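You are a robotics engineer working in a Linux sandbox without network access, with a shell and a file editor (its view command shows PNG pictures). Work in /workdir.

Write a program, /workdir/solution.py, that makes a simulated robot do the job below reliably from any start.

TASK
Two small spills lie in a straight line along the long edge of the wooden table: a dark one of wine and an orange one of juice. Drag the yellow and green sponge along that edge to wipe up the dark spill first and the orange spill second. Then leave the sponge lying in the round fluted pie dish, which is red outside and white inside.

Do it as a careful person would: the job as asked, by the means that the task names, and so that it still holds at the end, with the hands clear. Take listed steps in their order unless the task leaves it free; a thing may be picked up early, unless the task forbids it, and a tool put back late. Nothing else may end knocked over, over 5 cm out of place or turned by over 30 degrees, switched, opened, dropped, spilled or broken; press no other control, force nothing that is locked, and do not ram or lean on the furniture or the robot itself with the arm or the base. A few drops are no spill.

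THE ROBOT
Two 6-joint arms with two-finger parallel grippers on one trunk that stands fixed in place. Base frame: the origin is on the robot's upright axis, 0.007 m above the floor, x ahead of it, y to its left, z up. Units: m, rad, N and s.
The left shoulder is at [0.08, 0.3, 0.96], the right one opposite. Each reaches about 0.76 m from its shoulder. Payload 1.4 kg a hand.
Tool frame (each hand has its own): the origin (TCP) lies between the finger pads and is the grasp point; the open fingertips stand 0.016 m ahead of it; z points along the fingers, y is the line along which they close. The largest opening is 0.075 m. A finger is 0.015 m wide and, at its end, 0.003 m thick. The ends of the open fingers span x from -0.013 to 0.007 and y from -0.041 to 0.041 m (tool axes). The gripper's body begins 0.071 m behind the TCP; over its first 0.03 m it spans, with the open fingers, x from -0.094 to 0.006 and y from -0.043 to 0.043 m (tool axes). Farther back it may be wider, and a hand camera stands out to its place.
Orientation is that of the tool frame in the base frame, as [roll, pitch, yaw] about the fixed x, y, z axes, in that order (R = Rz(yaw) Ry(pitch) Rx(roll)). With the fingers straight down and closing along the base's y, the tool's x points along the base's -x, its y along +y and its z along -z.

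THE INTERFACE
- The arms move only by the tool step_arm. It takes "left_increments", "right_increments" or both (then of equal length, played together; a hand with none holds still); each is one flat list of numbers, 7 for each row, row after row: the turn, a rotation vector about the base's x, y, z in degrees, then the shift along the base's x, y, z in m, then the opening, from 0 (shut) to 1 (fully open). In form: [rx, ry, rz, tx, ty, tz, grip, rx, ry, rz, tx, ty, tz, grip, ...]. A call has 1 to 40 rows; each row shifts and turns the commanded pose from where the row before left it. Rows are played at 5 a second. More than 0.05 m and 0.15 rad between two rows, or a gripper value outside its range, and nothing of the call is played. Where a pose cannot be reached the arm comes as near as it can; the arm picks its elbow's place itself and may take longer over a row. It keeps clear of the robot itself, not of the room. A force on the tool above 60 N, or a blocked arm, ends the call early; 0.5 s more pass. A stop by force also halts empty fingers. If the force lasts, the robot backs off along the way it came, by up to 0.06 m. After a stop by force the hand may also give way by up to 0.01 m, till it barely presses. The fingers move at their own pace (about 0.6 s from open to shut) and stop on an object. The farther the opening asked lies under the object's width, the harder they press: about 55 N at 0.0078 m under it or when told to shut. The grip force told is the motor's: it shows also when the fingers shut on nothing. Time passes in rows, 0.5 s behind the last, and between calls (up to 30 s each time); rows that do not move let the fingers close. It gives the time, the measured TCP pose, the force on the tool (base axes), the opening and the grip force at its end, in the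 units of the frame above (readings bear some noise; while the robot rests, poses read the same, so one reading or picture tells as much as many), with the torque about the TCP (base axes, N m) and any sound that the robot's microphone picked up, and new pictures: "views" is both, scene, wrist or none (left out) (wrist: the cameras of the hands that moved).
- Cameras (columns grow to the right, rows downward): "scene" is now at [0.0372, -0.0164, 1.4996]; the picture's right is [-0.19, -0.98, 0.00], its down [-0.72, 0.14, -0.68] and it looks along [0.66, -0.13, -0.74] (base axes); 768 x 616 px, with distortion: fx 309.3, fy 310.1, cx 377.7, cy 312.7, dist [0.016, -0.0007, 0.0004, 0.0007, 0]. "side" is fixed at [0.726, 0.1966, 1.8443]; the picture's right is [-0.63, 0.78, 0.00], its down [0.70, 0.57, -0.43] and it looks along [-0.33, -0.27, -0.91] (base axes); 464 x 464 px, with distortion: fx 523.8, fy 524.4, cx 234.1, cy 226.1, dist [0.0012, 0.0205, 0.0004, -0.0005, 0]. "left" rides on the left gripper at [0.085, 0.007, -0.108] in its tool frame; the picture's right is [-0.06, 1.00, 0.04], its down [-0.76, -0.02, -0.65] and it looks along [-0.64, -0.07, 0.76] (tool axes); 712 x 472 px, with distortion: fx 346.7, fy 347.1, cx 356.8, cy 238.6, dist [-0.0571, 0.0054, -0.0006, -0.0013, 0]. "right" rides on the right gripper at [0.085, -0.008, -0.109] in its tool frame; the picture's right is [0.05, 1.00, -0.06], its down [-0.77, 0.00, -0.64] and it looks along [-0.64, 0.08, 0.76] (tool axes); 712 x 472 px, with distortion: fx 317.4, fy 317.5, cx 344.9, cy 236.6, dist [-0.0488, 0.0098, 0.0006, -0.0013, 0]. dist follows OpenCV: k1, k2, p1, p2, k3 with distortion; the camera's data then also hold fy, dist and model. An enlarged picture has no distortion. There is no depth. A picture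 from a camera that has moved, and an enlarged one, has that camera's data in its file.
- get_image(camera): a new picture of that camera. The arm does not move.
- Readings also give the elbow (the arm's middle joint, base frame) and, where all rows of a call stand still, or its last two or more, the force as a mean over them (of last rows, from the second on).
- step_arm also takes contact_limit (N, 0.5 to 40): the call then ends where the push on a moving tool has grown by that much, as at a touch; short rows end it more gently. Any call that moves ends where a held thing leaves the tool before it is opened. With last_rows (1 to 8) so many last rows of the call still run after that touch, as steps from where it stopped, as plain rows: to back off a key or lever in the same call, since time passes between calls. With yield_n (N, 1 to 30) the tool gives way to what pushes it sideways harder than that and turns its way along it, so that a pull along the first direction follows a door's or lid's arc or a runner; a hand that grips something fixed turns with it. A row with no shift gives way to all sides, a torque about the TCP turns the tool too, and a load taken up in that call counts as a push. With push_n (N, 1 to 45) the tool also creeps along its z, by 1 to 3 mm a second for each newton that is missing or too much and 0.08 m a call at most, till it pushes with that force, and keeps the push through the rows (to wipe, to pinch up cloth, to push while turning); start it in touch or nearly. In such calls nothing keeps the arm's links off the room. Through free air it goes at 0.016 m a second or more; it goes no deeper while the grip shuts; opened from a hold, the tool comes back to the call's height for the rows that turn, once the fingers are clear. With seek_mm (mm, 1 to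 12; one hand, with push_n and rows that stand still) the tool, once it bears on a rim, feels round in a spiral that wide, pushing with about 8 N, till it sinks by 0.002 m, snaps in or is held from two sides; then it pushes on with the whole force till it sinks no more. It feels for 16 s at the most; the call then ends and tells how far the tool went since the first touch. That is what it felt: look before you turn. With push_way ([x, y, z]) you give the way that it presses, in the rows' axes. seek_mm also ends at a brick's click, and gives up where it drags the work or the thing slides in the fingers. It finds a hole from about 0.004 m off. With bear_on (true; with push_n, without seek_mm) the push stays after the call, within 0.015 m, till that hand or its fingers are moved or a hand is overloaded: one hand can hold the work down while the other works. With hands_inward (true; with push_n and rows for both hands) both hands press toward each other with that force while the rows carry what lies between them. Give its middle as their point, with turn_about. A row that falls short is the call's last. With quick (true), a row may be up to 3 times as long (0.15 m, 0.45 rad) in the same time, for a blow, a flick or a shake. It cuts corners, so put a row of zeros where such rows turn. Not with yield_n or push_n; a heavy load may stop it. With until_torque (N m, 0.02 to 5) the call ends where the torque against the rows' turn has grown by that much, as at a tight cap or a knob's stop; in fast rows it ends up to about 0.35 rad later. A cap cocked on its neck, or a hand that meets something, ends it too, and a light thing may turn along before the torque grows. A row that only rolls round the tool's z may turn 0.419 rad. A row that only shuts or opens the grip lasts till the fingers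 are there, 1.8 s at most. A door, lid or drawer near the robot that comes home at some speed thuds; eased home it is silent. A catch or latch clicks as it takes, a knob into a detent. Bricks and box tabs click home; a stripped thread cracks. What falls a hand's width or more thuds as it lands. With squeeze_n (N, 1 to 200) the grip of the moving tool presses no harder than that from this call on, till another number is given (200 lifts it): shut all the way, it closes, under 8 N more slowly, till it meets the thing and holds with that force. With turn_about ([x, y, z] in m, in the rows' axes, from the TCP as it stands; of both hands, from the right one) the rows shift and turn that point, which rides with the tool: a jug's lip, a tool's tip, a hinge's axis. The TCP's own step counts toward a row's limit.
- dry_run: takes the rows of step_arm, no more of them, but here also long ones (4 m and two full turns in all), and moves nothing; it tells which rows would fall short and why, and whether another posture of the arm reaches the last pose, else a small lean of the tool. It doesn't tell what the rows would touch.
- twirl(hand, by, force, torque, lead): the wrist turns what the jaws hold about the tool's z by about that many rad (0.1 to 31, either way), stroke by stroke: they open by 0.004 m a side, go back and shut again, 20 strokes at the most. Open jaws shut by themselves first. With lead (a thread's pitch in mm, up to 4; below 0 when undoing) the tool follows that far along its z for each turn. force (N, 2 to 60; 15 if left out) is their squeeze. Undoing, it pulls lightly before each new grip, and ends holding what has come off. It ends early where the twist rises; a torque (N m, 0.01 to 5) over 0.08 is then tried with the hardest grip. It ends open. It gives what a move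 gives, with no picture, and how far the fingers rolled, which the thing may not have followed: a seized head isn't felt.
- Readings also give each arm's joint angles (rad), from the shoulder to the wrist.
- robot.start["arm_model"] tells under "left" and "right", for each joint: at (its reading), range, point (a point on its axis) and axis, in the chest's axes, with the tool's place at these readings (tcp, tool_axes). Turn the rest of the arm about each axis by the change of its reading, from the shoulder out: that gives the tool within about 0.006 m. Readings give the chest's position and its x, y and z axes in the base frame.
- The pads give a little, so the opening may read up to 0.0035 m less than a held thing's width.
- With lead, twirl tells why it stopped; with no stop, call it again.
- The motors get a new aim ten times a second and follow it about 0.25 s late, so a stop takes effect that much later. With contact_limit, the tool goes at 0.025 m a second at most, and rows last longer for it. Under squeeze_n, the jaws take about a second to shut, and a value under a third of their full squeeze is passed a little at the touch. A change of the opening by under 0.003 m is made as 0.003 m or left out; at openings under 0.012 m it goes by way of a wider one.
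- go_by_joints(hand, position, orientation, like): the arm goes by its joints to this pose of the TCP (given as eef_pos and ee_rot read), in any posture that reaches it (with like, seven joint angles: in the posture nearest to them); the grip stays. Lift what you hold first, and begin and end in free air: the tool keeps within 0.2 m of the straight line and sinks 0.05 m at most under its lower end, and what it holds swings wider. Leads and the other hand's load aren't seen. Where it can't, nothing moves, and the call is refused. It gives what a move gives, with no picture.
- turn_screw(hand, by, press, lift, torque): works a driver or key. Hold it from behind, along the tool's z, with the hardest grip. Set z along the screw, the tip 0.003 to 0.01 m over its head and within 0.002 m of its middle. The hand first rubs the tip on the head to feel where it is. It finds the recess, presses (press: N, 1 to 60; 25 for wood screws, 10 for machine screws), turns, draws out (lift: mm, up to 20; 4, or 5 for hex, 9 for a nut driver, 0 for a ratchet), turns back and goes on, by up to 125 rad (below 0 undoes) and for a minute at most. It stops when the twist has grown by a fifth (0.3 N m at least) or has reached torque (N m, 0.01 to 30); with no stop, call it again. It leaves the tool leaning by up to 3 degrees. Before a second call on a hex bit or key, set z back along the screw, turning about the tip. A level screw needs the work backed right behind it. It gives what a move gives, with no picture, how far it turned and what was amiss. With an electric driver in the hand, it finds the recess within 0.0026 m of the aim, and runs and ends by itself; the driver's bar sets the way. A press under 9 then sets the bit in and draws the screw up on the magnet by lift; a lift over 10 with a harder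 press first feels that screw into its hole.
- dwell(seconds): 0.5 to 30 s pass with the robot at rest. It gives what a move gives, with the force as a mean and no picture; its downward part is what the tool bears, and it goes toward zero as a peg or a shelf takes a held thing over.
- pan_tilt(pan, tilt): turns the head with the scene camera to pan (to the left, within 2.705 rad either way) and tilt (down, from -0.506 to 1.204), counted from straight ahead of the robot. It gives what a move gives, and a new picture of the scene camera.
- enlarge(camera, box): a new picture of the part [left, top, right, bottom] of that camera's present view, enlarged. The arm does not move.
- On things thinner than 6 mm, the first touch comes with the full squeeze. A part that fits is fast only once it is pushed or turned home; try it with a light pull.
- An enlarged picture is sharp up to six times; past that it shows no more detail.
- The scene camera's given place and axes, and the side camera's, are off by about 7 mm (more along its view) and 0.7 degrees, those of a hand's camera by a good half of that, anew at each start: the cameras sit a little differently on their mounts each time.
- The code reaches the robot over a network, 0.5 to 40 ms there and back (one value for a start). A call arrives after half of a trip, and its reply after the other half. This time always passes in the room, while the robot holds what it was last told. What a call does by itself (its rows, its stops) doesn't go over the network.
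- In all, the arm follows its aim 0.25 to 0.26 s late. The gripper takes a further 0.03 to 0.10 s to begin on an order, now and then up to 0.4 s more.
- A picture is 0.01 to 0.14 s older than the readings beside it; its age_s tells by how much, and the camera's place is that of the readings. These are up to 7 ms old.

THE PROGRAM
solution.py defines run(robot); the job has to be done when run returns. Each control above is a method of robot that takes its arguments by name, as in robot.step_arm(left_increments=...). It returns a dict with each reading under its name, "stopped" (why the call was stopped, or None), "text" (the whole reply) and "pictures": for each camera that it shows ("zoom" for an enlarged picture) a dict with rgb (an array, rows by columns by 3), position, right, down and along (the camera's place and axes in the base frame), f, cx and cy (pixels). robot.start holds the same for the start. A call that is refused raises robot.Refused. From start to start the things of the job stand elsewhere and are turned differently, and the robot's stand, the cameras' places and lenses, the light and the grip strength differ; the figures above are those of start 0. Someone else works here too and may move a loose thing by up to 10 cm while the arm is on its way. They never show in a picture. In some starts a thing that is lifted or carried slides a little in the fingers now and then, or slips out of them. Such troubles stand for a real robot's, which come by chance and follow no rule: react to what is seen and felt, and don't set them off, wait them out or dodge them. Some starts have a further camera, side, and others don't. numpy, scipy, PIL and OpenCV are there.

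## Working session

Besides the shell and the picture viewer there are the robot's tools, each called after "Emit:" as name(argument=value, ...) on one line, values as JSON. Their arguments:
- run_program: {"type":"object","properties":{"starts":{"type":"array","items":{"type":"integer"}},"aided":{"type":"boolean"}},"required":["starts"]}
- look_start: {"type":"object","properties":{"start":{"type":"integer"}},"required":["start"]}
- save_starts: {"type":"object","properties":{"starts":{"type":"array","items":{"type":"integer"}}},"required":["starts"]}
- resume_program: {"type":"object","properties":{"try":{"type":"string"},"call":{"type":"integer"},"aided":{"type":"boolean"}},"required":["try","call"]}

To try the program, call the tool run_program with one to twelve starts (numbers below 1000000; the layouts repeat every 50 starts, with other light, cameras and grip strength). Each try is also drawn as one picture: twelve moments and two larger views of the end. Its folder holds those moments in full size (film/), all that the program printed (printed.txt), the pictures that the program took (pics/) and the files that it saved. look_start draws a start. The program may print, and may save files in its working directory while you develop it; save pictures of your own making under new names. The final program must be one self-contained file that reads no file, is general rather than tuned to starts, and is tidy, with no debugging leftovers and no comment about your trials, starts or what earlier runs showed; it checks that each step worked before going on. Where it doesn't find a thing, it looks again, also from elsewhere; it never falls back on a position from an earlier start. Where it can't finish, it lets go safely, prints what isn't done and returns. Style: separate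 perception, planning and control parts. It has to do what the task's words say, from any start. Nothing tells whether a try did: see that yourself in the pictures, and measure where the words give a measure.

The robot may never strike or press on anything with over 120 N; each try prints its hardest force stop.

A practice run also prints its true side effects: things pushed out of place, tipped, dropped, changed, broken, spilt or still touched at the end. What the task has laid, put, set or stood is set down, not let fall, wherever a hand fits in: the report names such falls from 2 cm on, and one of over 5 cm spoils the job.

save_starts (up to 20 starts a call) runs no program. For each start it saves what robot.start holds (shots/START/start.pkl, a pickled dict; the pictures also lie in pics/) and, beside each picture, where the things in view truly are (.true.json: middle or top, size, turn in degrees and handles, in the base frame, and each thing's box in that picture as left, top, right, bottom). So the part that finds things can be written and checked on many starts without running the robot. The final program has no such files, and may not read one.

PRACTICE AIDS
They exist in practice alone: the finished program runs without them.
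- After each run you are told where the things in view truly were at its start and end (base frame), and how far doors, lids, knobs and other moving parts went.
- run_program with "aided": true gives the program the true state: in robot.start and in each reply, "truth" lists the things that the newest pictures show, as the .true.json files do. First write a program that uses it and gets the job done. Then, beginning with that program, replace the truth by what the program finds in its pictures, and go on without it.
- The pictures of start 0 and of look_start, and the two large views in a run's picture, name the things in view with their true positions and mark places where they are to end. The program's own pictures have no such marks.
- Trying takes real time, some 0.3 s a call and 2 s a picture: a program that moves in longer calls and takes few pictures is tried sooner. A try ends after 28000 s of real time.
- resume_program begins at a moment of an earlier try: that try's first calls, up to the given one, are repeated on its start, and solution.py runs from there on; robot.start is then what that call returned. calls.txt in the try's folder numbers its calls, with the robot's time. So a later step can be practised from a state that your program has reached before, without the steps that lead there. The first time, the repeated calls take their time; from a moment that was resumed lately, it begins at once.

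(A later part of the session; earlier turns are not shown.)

Emit:
run_program(starts=[68,118,168,127,130,106,124,51,52,53,54,55], aided=true)

```text
start 68: the program ran to its end; ended at 158 s after 140 calls; force stops 0; side effects: sponge tipped; sponge was laid on the spill, not wiped over it; picture: runs/038_start68/film.png
truly, at the start (base frame, m): sponge middle [0.824, -0.159, 0.92]; pie dish middle [0.815, 0.118, 0.928], turned 83.0 degrees; wine glass middle [0.612, 0.353, 0.956], turned 141.0 degrees; wine glass middle [0.738, -0.257, 0.956], turned 136.0 degrees
truly, at the end (base frame, m): sponge middle [0.777, -0.119, 0.936]; pie dish middle [0.815, 0.118, 0.928], turned 83.0 degrees
Rpin(-0,80,-76) Rpin(-20,80,76) [the sponge could not be found] [the sponge could not be found] [the sponge could not be found] [the sponge could not be found] [the sponge could not be found] [the sponge could not be found] [the sponge could not be found] [the sponge could not be found] [the sponge could not be found] [the sponge could not be found] [the sponge could not be found] [the sponge could not be found] GIVE UP

start 118: the program ran to its end; ended at 159 s after 143 calls; force stops 0; side effects: sponge tipped; sponge was laid on the spill, not wiped over it; picture: runs/038_start118/film.png
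truly, at the start (base frame, m): sponge middle [0.824, -0.159, 0.92]; pie dish middle [0.815, 0.118, 0.928], turned 83.0 degrees; wine glass middle [0.612, 0.353, 0.956], turned 141.0 degrees; wine glass middle [0.738, -0.257, 0.956], turned 136.0 degrees
truly, at the end (base frame, m): sponge middle [0.73, -0.111, 0.92]; pie dish middle [0.815, 0.118, 0.928], turned 83.0 degrees
Rpin(-0,77,-92) Rpin(-15,73,92) [the hand's camera does not show the sponge where it was] [the sponge could not be found] [the sponge could not be found] [the sponge could not be found] [the sponge could not be found] [the sponge could not be found] [the sponge could not be found] [the sponge could not be found] [the sponge could not be found] [the sponge could not be found] [the sponge could not be found] [the sponge could not be found] GIVE UP

start 168: the program ran to its end; ended at 198 s after 93 calls; force stops 0; side effects: sponge was laid on the spill, not wiped over it; picture: runs/038_start168/film.png
truly, at the start (base frame, m): sponge middle [0.824, -0.159, 0.92]; pie dish middle [0.815, 0.118, 0.928], turned 83.0 degrees; wine glass middle [0.612, 0.353, 0.956], turned 141.0 degrees; wine glass middle [0.738, -0.257, 0.956], turned 136.0 degrees
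truly, at the end (base frame, m): sponge middle [0.838, -0.201, 0.92]; pie dish middle [0.815, 0.118, 0.928], turned 83.0 degrees
Rpin(5,77,-92) measure [the sponge seems to be out of reach] measure [the sponge seems to be out of reach] measure [the sponge seems to be out of reach] measure [the sponge seems to be out of reach] measure [the sponge seems to be out of reach] measure [the sponge seems to be out of reach] measure [the sponge seems to be out of reach] measure [the sponge seems to be out of reach] measure [the sponge seems to be out of reach] measure [the sponge seems to be out of reach] measure [the sponge seems to be out of reach] measure [the sponge seems to be out of reach] GIVE UP

start 127: the program ran to its end; ended at 201 s after 90 calls; force stops 0; side effects: none; picture: runs/038_start127/film.png
truly, at the start (base frame, m): sponge middle [0.639, -0.201, 0.919]; pie dish middle [0.649, 0.087, 0.926], turned 159.0 degrees; wine glass middle [0.492, 0.355, 0.955], turned 134.0 degrees; wine glass middle [0.541, -0.26, 0.955], turned 103.0 degrees
truly, at the end (base frame, m): sponge middle [0.639, 0.102, 0.926]; pie dish middle [0.649, 0.087, 0.926], turned 159.0 degrees; wine glass middle [0.492, 0.355, 0.955], turned 134.0 degrees; wine glass middle [0.541, -0.26, 0.955], turned 103.0 degrees
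Rpin(-45,68,-70) Rpin(-40,77,-76) Lgrip42/20 (stop) wipe:wine wipe:juice wipe:juice wipe:juice place

start 130: the program ran to its end; ended at 362 s after 192 calls; force stops 0; side effects: none; picture: runs/038_start130/film.png
truly, at the start (base frame, m): sponge middle [0.427, 0.121, 0.91]; pie dish middle [0.505, -0.082, 0.916], turned 93.0 degrees; wine glass middle [0.471, 0.321, 0.946], turned -60.0 degrees; wine glass middle [0.64, -0.252, 0.946], turned -68.0 degrees
truly, at the end (base frame, m): sponge middle [0.499, -0.061, 0.917]; pie dish middle [0.508, -0.066, 0.916], turned 95.0 degrees; wine glass middle [0.471, 0.321, 0.946], turned -60.0 degrees
Lgrip-15/0 aside Lgrip25/0 aside Lgrip42/32 wipe:wine aside Lgrip42/0 aside Lgrip42/20 aside Lpin(-45,54,70) Lpin(-40,73,-92):juice Lpin(-15,62,-88) Lgrip42/20 place

start 106: the program ran to its end; ended at 116 s after 60 calls; force stops 0; side effects: none; picture: runs/038_start106/film.png
truly, at the start (base frame, m): sponge middle [0.609, 0.137, 0.922]; pie dish middle [0.413, -0.187, 0.928], turned 77.0 degrees; wine glass middle [0.5, 0.186, 0.958], turned -72.0 degrees; wine glass middle [0.532, -0.351, 0.958], turned -100.0 degrees
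truly, at the end (base frame, m): sponge middle [0.384, -0.194, 0.929]; pie dish middle [0.413, -0.187, 0.928], turned 77.0 degrees; wine glass middle [0.532, -0.351, 0.958], turned -100.0 degrees
Rpin(60,62,88):wine Rpin(30,45,-88):juice Rgrip42/20 place

start 124: the program ran to its end; ended at 233 s after 129 calls; force stops 0; side effects: none; picture: runs/038_start124/film.png
truly, at the start (base frame, m): sponge middle [0.399, 0.057, 0.908]; pie dish middle [0.468, -0.215, 0.915], turned 89.0 degrees; wine glass middle [0.509, 0.204, 0.944], turned -90.0 degrees; wine glass middle [0.627, -0.379, 0.944], turned -83.0 degrees
truly, at the end (base frame, m): sponge middle [0.471, -0.208, 0.915]; pie dish middle [0.468, -0.215, 0.915], turned 89.0 degrees; wine glass middle [0.509, 0.204, 0.944], turned -90.0 degrees
Rgrip42/0 aside Rpin(0,54,-88) Rpin(30,45,88):wine Lgrip42/20 aside Rgrip42/20 wipe:juice place

start 51: the program ran to its end; ended at 126 s after 69 calls; force stops 0; side effects: none; picture: runs/038_start51/film.png
truly, at the start (base frame, m): sponge middle [0.545, -0.092, 0.923]; pie dish middle [0.646, 0.168, 0.931], turned -70.0 degrees; wine glass middle [0.444, 0.395, 0.959], turned 83.0 degrees; wine glass middle [0.617, -0.205, 0.959], turned 110.0 degrees
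truly, at the end (base frame, m): sponge middle [0.619, 0.173, 0.931]; pie dish middle [0.646, 0.168, 0.931], turned -70.0 degrees; wine glass middle [0.444, 0.395, 0.959], turned 83.0 degrees
Rgrip42/0 wipe:wine aside Lgrip42/0 wipe:juice place (reach)

start 52: the program ran to its end; ended at 127 s after 61 calls; force stops 0; side effects: none; picture: runs/038_start52/film.png
truly, at the start (base frame, m): sponge middle [0.538, -0.132, 0.923]; pie dish middle [0.66, 0.207, 0.929], turned 100.0 degrees; wine glass middle [0.483, 0.502, 0.959], turned 62.0 degrees; wine glass middle [0.69, -0.153, 0.959], turned 94.0 degrees
truly, at the end (base frame, m): sponge middle [0.653, 0.222, 0.93]; pie dish middle [0.66, 0.207, 0.929], turned 100.0 degrees; wine glass middle [0.483, 0.502, 0.959], turned 62.0 degrees
Rpin(-15,54,-88) Lgrip42/20 wipe:wine wipe:juice place

start 53: the program ran to its end; ended at 98 s after 51 calls; force stops 0; side effects: none; picture: runs/038_start53/film.png
truly, at the start (base frame, m): sponge middle [0.54, -0.079, 0.911]; pie dish middle [0.619, 0.126, 0.919], turned 15.0 degrees; wine glass middle [0.515, 0.329, 0.948], turned 146.0 degrees; wine glass middle [0.633, -0.235, 0.948], turned 87.0 degrees
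truly, at the end (base frame, m): sponge middle [0.611, 0.131, 0.919]; pie dish middle [0.619, 0.126, 0.919], turned 15.0 degrees; wine glass middle [0.515, 0.329, 0.948], turned 146.0 degrees
Lgrip42/20 (stop) wipe:wine wipe:juice (stop) place

start 54: the program ran to its end; ended at 122 s after 62 calls; force stops 0; side effects: none; picture: runs/038_start54/film.png
truly, at the start (base frame, m): sponge middle [0.732, -0.092, 0.913]; pie dish middle [0.627, 0.155, 0.918], turned -154.0 degrees; wine glass middle [0.478, 0.387, 0.95], turned 97.0 degrees; wine glass middle [0.602, -0.259, 0.95], turned 42.0 degrees
truly, at the end (base frame, m): sponge middle [0.62, 0.15, 0.92]; pie dish middle [0.627, 0.155, 0.918], turned -154.0 degrees; wine glass middle [0.478, 0.387, 0.95], turned 97.0 degrees
Rpin(-0,54,88) Lgrip42/20 wipe:wine wipe:juice place

start 55: the program ran to its end; ended at 127 s after 67 calls; force stops 0; side effects: none; picture: runs/038_start55/film.png
truly, at the start (base frame, m): sponge middle [0.597, -0.134, 0.926]; pie dish middle [0.654, 0.099, 0.932], turned -75.0 degrees; wine glass middle [0.484, 0.294, 0.962], turned 55.0 degrees; wine glass middle [0.619, -0.298, 0.962], turned 126.0 degrees
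truly, at the end (base frame, m): sponge middle [0.614, 0.117, 0.933]; pie dish middle [0.654, 0.099, 0.932], turned -75.0 degrees; wine glass middle [0.484, 0.294, 0.962], turned 55.0 degrees
Rgrip42/20 wipe:wine wipe:juice aside Lgrip42/0 place
```

```bash
cd /workdir && wc -l src/*.py && cat src/a_model.py src/b_perc.py
```

```text
  270 src/a_model.py
  502 src/b_perc.py
  480 src/c_plan.py
  285 src/d_ctrl.py
 1537 total
"""Wipe up the wine spill, then the juice spill, and leave the sponge in the pie dish.

The head camera maps the table, and a hand camera guides each hand onto the sponge. The sponge
is carried between the fingers; where it is too far away for that, it is dragged under the shut
fingertips. To change hands or holds, it is set down on the table.

Parts: models, perception, planning, control, and the job that joins them. Poses are 4 x 4
matrices in the base frame; most functions take whole arrays of them. The sponge's frame lies in
the middle of its underside, with x along its length.
"""
import re
from dataclasses import dataclass, field, replace
from itertools import product

import cv2
import numpy as np
from scipy import ndimage, optimize
from scipy.spatial import ConvexHull, KDTree
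from scipy.spatial.transform import Rotation

# ======================================================================================
# Models
# ======================================================================================

UP = np.array([0.0, 0.0, 1.0])
WORKTOP_HEIGHT = 0.90                      # in the map; each hand's camera measures the true height
SPONGE = np.array([0.094, 0.064, 0.031])   # length, width, height
SCOURER = 0.008                            # thickness of the green layer
DISH_HEIGHT, DISH_FLOOR, DISH_WALL = 0.046, 0.008, 0.028
GLASS_RADIUS, GLASS_HEIGHT, WINE_LEVEL = 0.040, 0.105, 0.022

SHOULDER, UPPER_ARM, FOREARM, WRIST_LINK, ELBOW_CRANK = 0.02, 0.264, 0.2522, 0.074, 0.24
WRIST_IN_TOOL = np.array([-0.0442, 0.0, -0.1662])
CAMERA_IN_TOOL = np.array([0.085, 0.0, -0.108])
FINGERTIP, FULL_OPENING = 0.016, 0.075
# Joints: swing, shoulder, elbow, wrist pitch, wrist yaw, roll.
JOINT_LOW = np.array([-1.45, -0.90, 0.24, -1.536, -1.536, -2.059])
JOINT_HIGH = np.array([1.45, 2.059, 2.75, 1.536, 1.536, 2.059])
JOINT_STIFFNESS = np.array([80.0, 80.0, 80.0, 10.0, 10.0, 10.0])


class Setback(Exception):
    """A step did not work; the job looks again and plans anew."""


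def length(vectors):
    return np.sqrt(np.einsum("...i,...i", vectors, vectors))


def heading(angle):
    """Level unit vectors that point along the given angles."""
    angle = np.asarray(angle, float)
    return np.stack([np.cos(angle), np.sin(angle), np.zeros_like(angle)], -1)


def compass(count):
    return np.arange(count) * 2 * np.pi / count


def at_height(points, height):
    points = np.asarray(points, float)[..., :2]
    return np.concatenate([points, np.broadcast_to(height, points.shape[:-1])[..., None]], -1)


def turn(axis, angle):
    """Rotation matrices about a coordinate axis, one for each angle."""
    angle = np.asarray(angle, float)
    i, j = {"x": (1, 2), "y": (2, 0), "z": (0, 1)}[axis]
    matrix = np.tile(np.eye(3), angle.shape + (1, 1))
    matrix[..., i, i] = matrix[..., j, j] = np.cos(angle)
    matrix[..., j, i] = np.sin(angle)
    matrix[..., i, j] = -np.sin(angle)
    return matrix


def frame(position, axes):
    pose = np.tile(np.eye(4), np.broadcast_shapes(np.shape(position)[:-1], axes.shape[:-2]) + (1, 1))
    pose[..., :3, 3], pose[..., :3, :3] = position, axes
    return pose


def place_of(pose):
    return pose[..., :3, 3]


def axes_of(pose):
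    return pose[..., :3, :3]


def yaw_of(pose):
    return np.arctan2(pose[..., 1, 0], pose[..., 0, 0])


def shifted(pose, shift):
    return frame(place_of(pose) + shift, axes_of(pose))


def lying(centre, height, yaw):
    return frame(at_height(centre, height), turn("z", yaw))


def carried(pose, points):
    """Points (n, 3) of a pose's own frame, in the base frame."""
    return place_of(pose)[..., None, :] + points @ np.swapaxes(axes_of(pose), -1, -2)


def difference(start, end):
    """The shift and the rotation vector that lead from one pose to another."""
    shift, change = place_of(end) - place_of(start), axes_of(end) @ np.swapaxes(axes_of(start), -1, -2)
    return shift, Rotation.from_matrix(change.reshape(-1, 3, 3)).as_rotvec().reshape(shift.shape)


def travel(start, end):
    """How far the hand has to go between two poses, with turns counted in."""
    return length(length((end - start)[..., :3, :] * (0.11, 0.11, 0.11, 1.0)))


def between(start, end, count):
    """So many evenly spaced poses after the start, up to the end."""
    shift, spin = (part[..., None, :] * np.linspace(1 / count, 1, count)[:, None] for part in difference(start, end))
    change = Rotation.from_rotvec(spin.reshape(-1, 3)).as_matrix().reshape(spin.shape + (3,))
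    return frame(place_of(start)[..., None, :] + shift, change @ axes_of(start)[..., None, :, :])


def tool_axes(azimuth, lean, roll=0.0):
    """Fingers down, leaning towards the azimuth, then rolled about their own length (degrees)."""
    return turn("z", np.radians(azimuth)) @ turn("y", np.radians(180 - lean)) @ turn("z", np.radians(roll))


def hand_spheres(opening):
    """Spheres (x, y, z, radius in the tool frame) that outline fingers, body and camera."""
    spheres = [(-0.044, 0, -0.115, 0.032), (-0.044, 0, -0.145, 0.032), (-0.078, 0, -0.105, 0.02),
               (0.093, 0, -0.120, 0.019)]
    spheres += [(x, 0, -0.121, 0.008) for x in (0.0, 0.03, 0.06)]
    for side in (-1, 1):
        spheres += [(x, side * 0.032, -0.084, 0.014) for x in (-0.004, -0.044, -0.083)]
        finger = ((0.005, 0.014, 0.002), (-0.008, 0.014, 0.002), (0.003, -0.012, 0.005), (-0.028, -0.012, 0.005),
                  (0.0, -0.036, 0.009), (-0.05, -0.036, 0.009), (-0.004, -0.062, 0.013),
                  (-0.044, -0.062, 0.013), (-0.082, -0.066, 0.013))
        spheres += [(x, side * (opening / 2 + radius), z, radius) for x, z, radius in finger]
    return np.array(spheres)


class Arm:
    """The kinematics of one arm, placed in the head camera's map."""

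    def __init__(self, name, side):
        self.name, self.side = name, side
        self.error = np.zeros(3)   # where the hand reads, less where it is in the map
        self.calibrated = False

    @property
    def base(self):
        return np.array([0.06, 0.3 * self.side, 0.96]) - self.error

    def chain(self, joints):
        """Shoulder, elbow, wrist pitch joint, wrist centre, and the tool's pose."""
        swing, shoulder, elbow, pitch, yaw, roll = np.moveaxis(joints, -1, 0)
        out = heading(swing)
        points = [self.base + SHOULDER * out]
        slope = shoulder + elbow + pitch
        for size, angle in ((UPPER_ARM, shoulder), (FOREARM, shoulder + elbow - ELBOW_CRANK), (WRIST_LINK, slope)):
            points.append(points[-1] + size * (np.sin(angle)[..., None] * out + np.cos(angle)[..., None] * UP))
        axes = turn("z", swing) @ turn("y", slope) @ turn("x", -yaw) @ turn("z", roll)
        return (*points, frame(points[-1] - axes @ WRIST_IN_TOOL, axes))

    def tool(self, joints):
        return self.chain(joints)[-1]

    def solve(self, tool):
        """Joint angles for tool poses, and the reach (m) that each pose leaves to spare."""
        wrist = place_of(tool) + axes_of(tool) @ WRIST_IN_TOOL - self.base
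        swing = np.arctan2(wrist[..., 1], wrist[..., 0])
        local = turn("z", -swing) @ axes_of(tool)
        slope = np.arctan2(local[..., 0, 2], local[..., 2, 2]) % (2 * np.pi)
        yaw = np.arcsin(np.clip(local[..., 1, 2], -1, 1))
        local = turn("y", -slope) @ local
        roll = np.arctan2(-local[..., 0, 1], local[..., 0, 0])
        out = length(wrist[..., :2]) - SHOULDER - WRIST_LINK * np.sin(slope)
        rise = wrist[..., 2] - WRIST_LINK * np.cos(slope)
        span = np.hypot(out, rise)
        bend = np.arccos(np.clip((span ** 2 - UPPER_ARM ** 2 - FOREARM ** 2) / (2 * UPPER_ARM * FOREARM), -1, 0.975))
        shoulder = np.arctan2(out, rise) - np.arctan2(FOREARM * np.sin(bend), UPPER_ARM + FOREARM * np.cos(bend))
        elbow = bend + ELBOW_CRANK
        joints = np.stack([swing, shoulder, elbow, slope - shoulder - elbow, yaw, roll], -1)
        play = np.minimum(joints - JOINT_LOW, JOINT_HIGH - joints)
        play[..., 2] = JOINT_HIGH[2] - elbow
        return joints, np.minimum(UPPER_ARM + FOREARM - span, 0.15 * play.min(-1))

    def within_reach(self, tool):
        return self.tool(np.clip(self.solve(tool)[0], JOINT_LOW + 0.01, JOINT_HIGH - 0.01))

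    def spheres(self, joints, opening):
        """Centres (..., n, 3) and radii (n) of spheres that outline hand, wrist and forearm."""
        _, elbow, pitch, wrist, tool = self.chain(joints)
        motor = np.cross(wrist - pitch, heading(joints[..., 0] + np.pi / 2)) / WRIST_LINK
        links = [wrist, wrist + 0.055 * motor, (wrist + pitch) / 2]
        links += [pitch + share * (elbow - pitch) for share in np.linspace(0, 1, 6)]
        spheres = hand_spheres(opening)
        return (np.concatenate([carried(tool, spheres[:, :3]), np.stack(links, -2)], -2),
                np.r_[spheres[:, 3], [0.04] * len(links)])


def sponge_points(bottom=0.0, margin=0.0):
    """The corners of the sponge's rounded block from a height upward, in its own frame."""
    rounding = 0.007
    ways = heading(compass(12) + np.pi / 12)[:, :2]
    rim = np.sign(ways) * (SPONGE[:2] / 2 - rounding) + (rounding + margin) * ways
    return np.r_[at_height(rim, bottom), at_height(rim, SPONGE[2])]


@dataclass
class Rectangle:
    centre: np.ndarray
    yaw: float           # of the long sides
    half: np.ndarray     # half length, half width

    def to_local(self, points):
        return (points[..., :2] - self.centre) @ turn("z", self.yaw)[:2, :2]

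    def to_base(self, local):
        return self.centre + local @ turn("z", self.yaw)[:2, :2].T

    def inside(self, points):
        """How far the points lie inside the outline."""
        depth = self.half - np.abs(self.to_local(points))
        return np.minimum(depth[..., 0], depth[..., 1])

    def grown(self, margin):
        return replace(self, half=self.half + margin)

    def corners(self, height):
        return at_height(self.to_base(self.half * np.array([[1, 1], [-1, 1], [-1, -1], [1, -1]])), height)


@dataclass
class Dish:
    centre: np.ndarray
    radius: float

    def covers(self, sponges):
        return length(place_of(sponges)[..., :2] - self.centre) < self.radius

    def depth_profile(self, points):
        """How high the dish's inside is over its floor, below the points."""
        return np.interp(length(points[..., :2] - self.centre) - self.radius, (-DISH_WALL, 0), (0, DISH_HEIGHT - DISH_FLOOR))

    def holds(self, sponge):
        return length(place_of(sponge)[:2] - self.centre) < self.radius - DISH_WALL - SPONGE[1] / 3


@dataclass
class Spill:
    name: str
    area: Rectangle      # as first seen; its x runs along the table's edge, from wine to juice
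    colour: np.ndarray   # its departure from the wood
    wet: Rectangle       # what is left of it, in the area's own frame
    wipes: int = 0


@dataclass
class Scene:
    eye: np.ndarray = None   # the head camera's place
    table: Rectangle = None
    height: float = WORKTOP_HEIGHT
    dish: Dish = None
    sponge: np.ndarray = None
    glasses: list = field(default_factory=list)
    spills: list = None  # those still to be wiped, in their order
    tried: list = field(default_factory=list)   # tool poses at which the sponge was approached in this stage


# ======================================================================================
# Perception
# ======================================================================================

class Picture:
    """A picture, the lens model that it was taken with, and a mask of what is to be ignored."""

    def __init__(self, data, shift=0.0):
        self.rgb = np.ascontiguousarray(data["rgb"], np.uint8)
        self.hidden = np.zeros(self.rgb.shape[:2], np.uint8)
        self.size = np.array(self.rgb.shape[1::-1])
        self.position = np.array(data["position"], float) + shift
        self.axes = Rotation.from_matrix(np.array([data["right"], data["down"], data["along"]], float).T).as_matrix()
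        self.focal = np.array([data["f"], data.get("fy", data["f"])], float)
        self.middle = np.array([data["cx"], data["cy"]], float)
        self.lens = np.array(data.get("dist", np.zeros(5)), float)

    def project(self, points):
        local = (points - self.position) @ self.axes
        depth = np.maximum(local[..., 2], 0.3 * length(local[..., :2]) + 1e-6)
        x, y = local[..., 0] / depth, local[..., 1] / depth
        k1, k2, p1, p2, k3 = self.lens
        r2 = np.minimum(x * x + y * y, 3.0)
        gain = 1 + r2 * (k1 + r2 * (k2 + r2 * k3))
        bent = np.stack([x * gain + 2 * p1 * x * y + p2 * (r2 + 2 * x * x),
                         y * gain + 2 * p2 * x * y + p1 * (r2 + 2 * y * y)], -1)
        return bent * self.focal + self.middle

    def on_level(self, pixels, height):
        """Where the pixels' rays meet a level plane."""
        bent = (np.asarray(pixels, float).reshape(-1, 1, 2) - self.middle) / self.focal
        rays = at_height(cv2.undistortPoints(bent, np.eye(3), self.lens)[:, 0], 1.0) @ self.axes.T
        return self.position + rays * ((height - self.position[2]) / np.minimum(rays[:, 2:], -1e-3))

    def cover(self, *shapes):
        """The pixels covered by convex shapes, each given as a set of points."""
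        mask = np.zeros_like(self.hidden)
        for shape in shapes:
            cv2.fillConvexPoly(mask, cv2.convexHull(self.project(shape).round().astype(np.int32)), 1)
        return mask

    def hide_spheres(self, centres, radii):
        circle = heading(compass(16))[:, :2]
        self.hidden |= self.cover(*(centre + radius * circle @ np.linalg.svd([centre - self.position])[2][1:]
                                    for centre, radius in zip(centres, radii)))

    def hide_vessel(self, centre, foot, rim):
        """Ignore a round vessel; its foot and its rim are each a (radius, height)."""
        circle = heading(compass(24))[:, :2]
        self.hidden |= self.cover(np.concatenate([at_height(centre + radius * circle, z) for radius, z in (foot, rim)]))


class TopView:
    """A picture redrawn from straight above, on a level rectangle."""

    def __init__(self, picture, area, height, step):
        self.step = step
        along, across = (np.arange(-half, half, step) for half in area.half)
        self.points = area.to_base(np.stack(np.meshgrid(along, across), -1))
        pixels = picture.project(at_height(self.points, height)).astype(np.float32)
        self.rgb = cv2.remap(picture.rgb, pixels, None, cv2.INTER_LINEAR)
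        self.seen = cv2.remap(1 - picture.hidden, pixels, None, cv2.INTER_NEAREST) > 0


def hsv(rgb):
    """Hue in degrees (-60 to 300), saturation and value (0 to 1)."""
    smooth = cv2.GaussianBlur(rgb.astype(np.float32) / 255, (0, 0), 1.0)
    hue, saturation, value = cv2.split(cv2.cvtColor(smooth, cv2.COLOR_RGB2HSV))
    return (hue + 60) % 360 - 60, saturation, value


def linear_colours(rgb):
    return cv2.split(cv2.GaussianBlur((rgb.astype(np.float32) / 255) ** 2.2, (0, 0), 0.8))
< truncated lines 352-502 >
...normals).sum(1)

    x = np.zeros(6)
    for reach in (36, 24, 16, 10, 7, 5):
        edges = [find_edges(picture, tint, pose(x), corners, reach) for tint, corners in layers]
        points, normals, pixels = map(np.concatenate, zip(*edges))
        x = optimize.least_squares(lambda x: np.r_[gaps(x), np.repeat(2 * reach * x[3:5], 20), x], x,
                                   loss="cauchy", f_scale=reach / 4, max_nfev=20).x
    return (np.abs(gaps(x)) < 2.0).sum(), pose(x)


def fit_sponge(picture, guesses):
    """The sponge's pose as a hand camera sees it: its block fitted to the edges of its two colours."""
    red, green, blue = np.log(np.array(linear_colours(picture.rgb)) + np.float32(0.003))
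    layers = ((green - red, sponge_points(SPONGE[2] - SCOURER)), (2 * green - red - blue, sponge_points()))
    support, pose = max((fit_block(picture, layers, guess) for guess in guesses), key=lambda fit: fit[0])
    return pose if support >= 40 else None


def guess_sponge(picture, expected):
    """The expected pose, moved to the middle of the green that shows near it."""
    near = picture.cover(carried(expected, sponge_points(margin=0.06))) > picture.hidden
    patches, foot = blobs(sponge_colours(picture.rgb)[0] & near, 400), place_of(expected)[2]
    if not patches:
        return expected
    centre = picture.on_level(np.argwhere(np.any(patches, 0)).mean(0)[::-1], foot + SPONGE[2] - SCOURER / 2)[0]
    return lying(centre, foot, yaw_of(expected))


CAMERA_ERRORS = np.array(list(product(np.arange(-8, 9, 2), np.arange(-12, 12.5, 0.75), np.arange(-12, 13, 2)))) / 1000


def match_fingers(picture, tool):
    """For each error that a hand camera's given place may have, how sharply the open fingers' outline then shows."""
    corners = np.array([(-31, 1.5, -10), (-5, 0.5, 17), (7, 1.5, 17), (7, 5.5, 2), (9, 8, -20)]) / 1000
    finger = np.concatenate([np.linspace(*ends, 8, endpoint=False) for ends in zip(corners, corners[1:])])
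    fingers = (finger + (0, FULL_OPENING / 2, 0)) * np.array([[(1, 1, 1)], [(1, -1, 1)]])
    pixels = picture.project(carried(tool, fingers + CAMERA_ERRORS[:, None, None]))
    normals = np.gradient(pixels.mean(0), axis=1) * (1, -1)
    slopes = np.stack(np.gradient(cv2.GaussianBlur(np.log(picture.rgb + 10.0), (0, 0), 1.5), axis=(0, 1)), -1)
    columns, rows = np.moveaxis(np.clip(pixels.round().astype(int), 0, picture.size - 1), -1, 0)
    return np.sqrt(length(np.einsum("...ij,...j", slopes[rows, columns], normals)) / length(normals)).mean((1, 2))


def wood_level(values, seen, step):
    """The median of what is seen within 0.13 m along the grain."""
    reach = round(0.13 / step)
    padded = np.pad(np.where(seen, values, np.inf), ((0, 0), (reach, reach)), constant_values=np.inf)
    windows = np.sort(np.lib.stride_tricks.sliding_window_view(padded, 2 * reach + 1, axis=1)[..., ::3], -1)
    level = np.take_along_axis(windows, np.isfinite(windows).sum(-1, keepdims=True) // 2, -1)[..., 0]
    return np.where(np.isfinite(level), level, values)


def find_glasses(picture, scene):
    """The centres of the glasses, from the dark red discs of the wine in them."""
    level = scene.height + WINE_LEVEL
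    view = TopView(picture, scene.table, level, 0.002)
    behind = picture.position[:2] + (view.points - picture.position[:2]) * (
        (picture.position[2] - scene.height) / (picture.position[2] - level))
    seen = view.seen & (scene.table.inside(behind) > 0.006)
    red, green, _ = linear_colours(view.rgb)
    wood = np.sqrt(wood_level(green, seen, view.step) * np.median(green[seen]))
    wine = morph(seen & (green < 0.3 * wood) & (red > 1.3 * green), cv2.MORPH_OPEN, 1)
    disc = cv2.getStructuringElement(cv2.MORPH_ELLIPSE, (33, 33))
    bare, filled = (cv2.filter2D(mask.astype(float), -1, disc / disc.sum(), borderType=cv2.BORDER_CONSTANT)
                    for mask in (wine, morph(wine, cv2.MORPH_CLOSE, 10)))
    share = cv2.GaussianBlur(bare, (0, 0), 1.5) * (filled > 0.63)
    share[length(view.points - scene.dish.centre) < scene.dish.radius + 0.025] = 0
    centres = []
    while share.any():
        centres.append(view.points[np.unravel_index(share.argmax(), share.shape)])
        share[length(view.points - centres[-1]) < 1.8 * GLASS_RADIUS] = 0
    return centres


class Stains:
    """How far each spot of the top departs from the wood, in warmth and in yellowness.

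    Both are differences between colour channels, so that the white sheen drops out, and both
    are given in units of the wood's own scatter.
    """

    def __init__(self, picture, scene, wet_areas):
        self.view = view = TopView(picture, scene.table.grown(-0.01), scene.height, 0.002)
        red, green, blue = linear_colours(view.rgb)
        dry = view.seen.copy()
        for area in wet_areas:
            dry &= area.inside(view.points) < -0.005
        warm, yellow = (wood_level(channel - blue, dry, view.step) for channel in (red, green))
        warm = np.maximum(warm, 1e-3)
        warmth = (red - blue) / warm
        colour = np.stack([warmth - 1, (green - blue - yellow * warmth) / warm], -1)
        self.colour = colour / (1.48 * np.median(np.abs(colour[dry]), 0) + 1e-4)
        purity = (red - blue) / (red + 1e-3)
        self.grey = purity < 0.75 * np.median(purity[dry])

    def trace(self, allowed, tints):
        """Points round the most sharply bounded patch of one of the tints, centred on an allowed spot."""
        view = self.view
        centres = 2 * np.argwhere((allowed & view.seen)[::2, ::2])
        spokes = heading(compass(24))[:, None, :2] * np.arange(0.008, 0.05, view.step)[:, None]
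        cells = (centres[:, None, None] + spokes / view.step).round().astype(int)
        rows, columns = np.moveaxis(np.clip(cells, 0, np.array(view.seen.shape) - 1), -1, 0)
        seen = view.seen[rows, columns]
        best, points = 2.6, None
        for tint in heading(np.radians(tints))[:, :2]:
            profile = (self.colour @ tint)[rows, columns]
            drop = (profile[..., :-3] - profile[..., 3:]) * (seen[..., :-3] & seen[..., 3:])
            sharpness = np.sort(drop.max(-1), -1)[:, 3:12].mean(-1)
            if sharpness.max(initial=0) > best:
                i = sharpness.argmax()
                rim = np.arange(24), drop[i].argmax(-1) + 2
                best, points = sharpness[i], view.points[rows[i][rim], columns[i][rim]]
        return points

    def describe(self, name, points, yaw):
        area = aligned_rectangle(points, yaw)
        colour = np.median(self.colour[length(self.view.points - points.mean(0)) < 0.012], 0)
        return Spill(name, area, colour, Rectangle(np.zeros(2), 0.0, area.half))

    def unseen(self, spill):
        """The mask of where a spill may still be, out of view; a small part of it does not count."""
        was_wet = length((spill.area.to_local(self.view.points) - spill.wet.centre) / (spill.wet.half + 0.002)) < 1
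        hidden = was_wet & ~self.view.seen
        return hidden & (hidden.sum() * self.view.step ** 2 > 0.4 * spill.area.half.prod())

    def remains(self, spill):
        """The rectangle round what may be left of a spill, in the frame of its area; None if it is gone."""
        contrast = length(spill.colour)
        wet = self.view.seen & (spill.area.inside(self.view.points) > -0.012)
        wet &= length(self.colour - spill.colour) < 0.6 * contrast + 1.0
        wet &= self.colour @ spill.colour / contrast > max((0.45 + 0.1 * spill.wipes) * contrast, 3.5)
        if spill.name == "wine":
            wet &= self.grey
        patches = blobs(morph(wet, cv2.MORPH_OPEN, 1) | self.unseen(spill), 10)
        if not patches:
            return None
        return aligned_rectangle(spill.area.to_local(self.view.points[np.any(patches, 0)]), 0.0)


def find_spills(picture, scene):
    """The dark spill, and the orange one that lies in line with it along the table."""
    stains = Stains(picture, scene, [])
    wine = stains.trace(stains.grey & (stains.colour[..., 0] < -6), [180])
    if wine is None:
        return None
    area = aligned_rectangle(wine, scene.table.yaw)
    stains = Stains(picture, scene, [area])
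    along, across = np.moveaxis(np.abs(area.to_local(stains.view.points)), -1, 0)
    juice = stains.trace((across < 0.025) & (along > 0.08) & (along < 0.35), np.arange(-90, 91, 30))
    if juice is None:
        return None
    yaw = area.yaw + (np.pi if area.to_local(juice.mean(0))[0] < 0 else 0.0)
    return [stains.describe("wine", wine, yaw), stains.describe("juice", juice, yaw)]


MOST_WIPES = 5


class Eyes:
    """Takes the pictures and keeps the scene up to date."""

    HEAD_TURNS = ((0.0, 0.8), (0.35, 0.9), (-0.35, 0.9), (0.0, 0.6))

    def __init__(self, rig):
        self.rig = rig
        self.scene = Scene()
        self.overview = None
        self.camera_odds = {arm: -0.002 * (length(CAMERA_ERRORS) / 0.004) ** 2 for arm in rig.arms}

    def prepare(self, data):
        picture = Picture(data)
        for arm in self.rig.arms:
            centres, radii = arm.spheres(arm.solve(self.rig.pose(arm))[0], self.rig.width(arm))
            picture.hide_spheres(centres, radii + 0.018)
        return picture

    def close_up(self):
        """A new picture of the table, enlarged to fill it."""
        scene, area = self.scene, self.scene.table.grown(0.03)
        pixels = self.overview.project(np.r_[area.corners(scene.height), area.corners(scene.height + DISH_HEIGHT)])
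        box = np.clip([pixels.min(0), pixels.max(0)], 0, self.overview.size).astype(int)
        return self.prepare(self.rig.robot.enlarge(camera="scene", box=box.ravel().tolist())["pictures"]["zoom"])

    def survey(self):
        """With the arms out of the way, find everything; turn the head if something is missing."""
        robot, scene = self.rig.robot, self.scene
        for direction in (None, *self.HEAD_TURNS):
            if direction or scene.table is None:
                reply = robot.pan_tilt(pan=direction[0], tilt=direction[1]) if direction else robot.get_image(camera="scene")
                self.overview = self.prepare(reply["pictures"]["scene"])
                scene.eye, scene.table = self.overview.position, find_table(self.overview, scene.height)
            missing = self.find_all(self.close_up()) if scene.table else "table"
            if not missing:
                return
        raise Setback(f"the {missing} could not be found")

    def find_all(self, picture):
        """Fill in the scene; returns the name of what is missing, if anything."""
        scene = self.scene
        dish = find_dish(picture, scene.table, scene.height)
        if dish is None:
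            return "pie dish"
        sponge = find_sponge(picture, scene.table, scene.height)
        if sponge is not None and dish.holds(sponge):
            sponge = find_sponge(picture, scene.table, scene.height + DISH_FLOOR)
        if sponge is None:
            return "sponge"
        scene.dish, scene.sponge = dish, sponge
        picture.hidden |= picture.cover(carried(sponge, sponge_points(margin=0.004)))
        self.update_glasses(picture, clear_view=True)
        if scene.spills is None:
            scene.spills = find_spills(picture, scene)
        else:
            self.update_spills(picture)
        return "spills" if scene.spills is None else None

    def glance(self):
        """Update whatever the arms leave in view; returns the picture."""
        scene, picture = self.scene, self.close_up()
        dish = find_dish(picture, scene.table, scene.height)
        if dish and abs(dish.radius - scene.dish.radius) < 0.006:
            scene.dish = dish
        self.update_glasses(picture, clear_view=False)
        return picture

    def update_glasses(self, picture, clear_view):
        """A known glass is given up only where it is seen again, or has clearly been moved."""
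        scene, dish, top = self.scene, self.scene.dish, self.scene.height

        def is_near(glass, others, reach):
            return any(length(glass - other) < reach for other in others)

        picture.hide_vessel(dish.centre, (dish.radius - 0.01, top), (dish.radius + 0.004, top + DISH_HEIGHT))
        found = [glass for glass in find_glasses(picture, scene) if clear_view or is_near(glass, scene.glasses, 0.12)]
        scene.glasses = found + [glass for glass in scene.glasses if not is_near(glass, found, 0.12 if clear_view else 0.02)]
        for glass in scene.glasses:
            picture.hide_vessel(glass, (GLASS_RADIUS, top), (GLASS_RADIUS + 0.008, top + GLASS_HEIGHT))

    def update_spills(self, picture):
        """See what is left of the spill that is due; returns whether its place is in view."""
        spills = self.scene.spills
        if not spills or not spills[0].wipes:
            return True
        stains = Stains(picture, self.scene, [spill.area for spill in spills])
        in_view, spills[0].wet = not stains.unseen(spills[0]).any(), stains.remains(spills[0])
        if spills[0].wet is None or spills[0].wipes == MOST_WIPES:
            spill = spills.pop(0)
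            print(f"Not done: a trace of {spill.name} will not come off." if spill.wet else f"The {spill.name} is wiped up.")
            self.scene.tried.clear()
        return in_view

    def hand_view(self, arm):
        """A new picture from a hand's camera, whose place is corrected by where the fingers have shown so far."""
        picture = Picture(self.rig.robot.get_image(camera=arm.name)["pictures"][arm.name], -arm.error)
        tool, width = self.rig.pose(arm), self.rig.width(arm)
        if width > FULL_OPENING - 0.002:
            self.camera_odds[arm] += match_fingers(picture, tool)
        picture.position -= axes_of(tool) @ CAMERA_ERRORS[self.camera_odds[arm].argmax()]
        fingers = [[centre for *centre, _ in hand_spheres(width) if centre[2] > -0.05 and side * centre[1] > 0] for side in (-1, 1)]
        picture.hidden |= morph(picture.cover(*carried(tool, np.array(fingers))), cv2.MORPH_DILATE, 14)
        return picture

    def measure_sponge(self, arm, expected):
        """The sponge's pose by a hand's camera; None if it does not show near the expected one."""
        tool, picture = self.rig.pose(arm), self.hand_view(arm)
        seen = fit_sponge(picture, (expected, guess_sponge(picture, expected)))
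        if seen is None:
            return None
        # How the sponge is turned is known, so any other turn that shows is an error in the hand's reading.
        place = place_of(tool) + axes_of(expected) @ axes_of(seen).T @ (place_of(seen) - place_of(tool))
        return lying(place, place[2], yaw_of(seen))

    def sponge_clings(self, arm, left, held):
        """Whether the sponge has risen from where it was left, towards where the hand would now hold it."""
        seen = fit_sponge(self.hand_view(arm), (left, *between(left, held, 4)))
        return seen is not None and place_of(seen)[2] > place_of(left)[2] + 0.018
```

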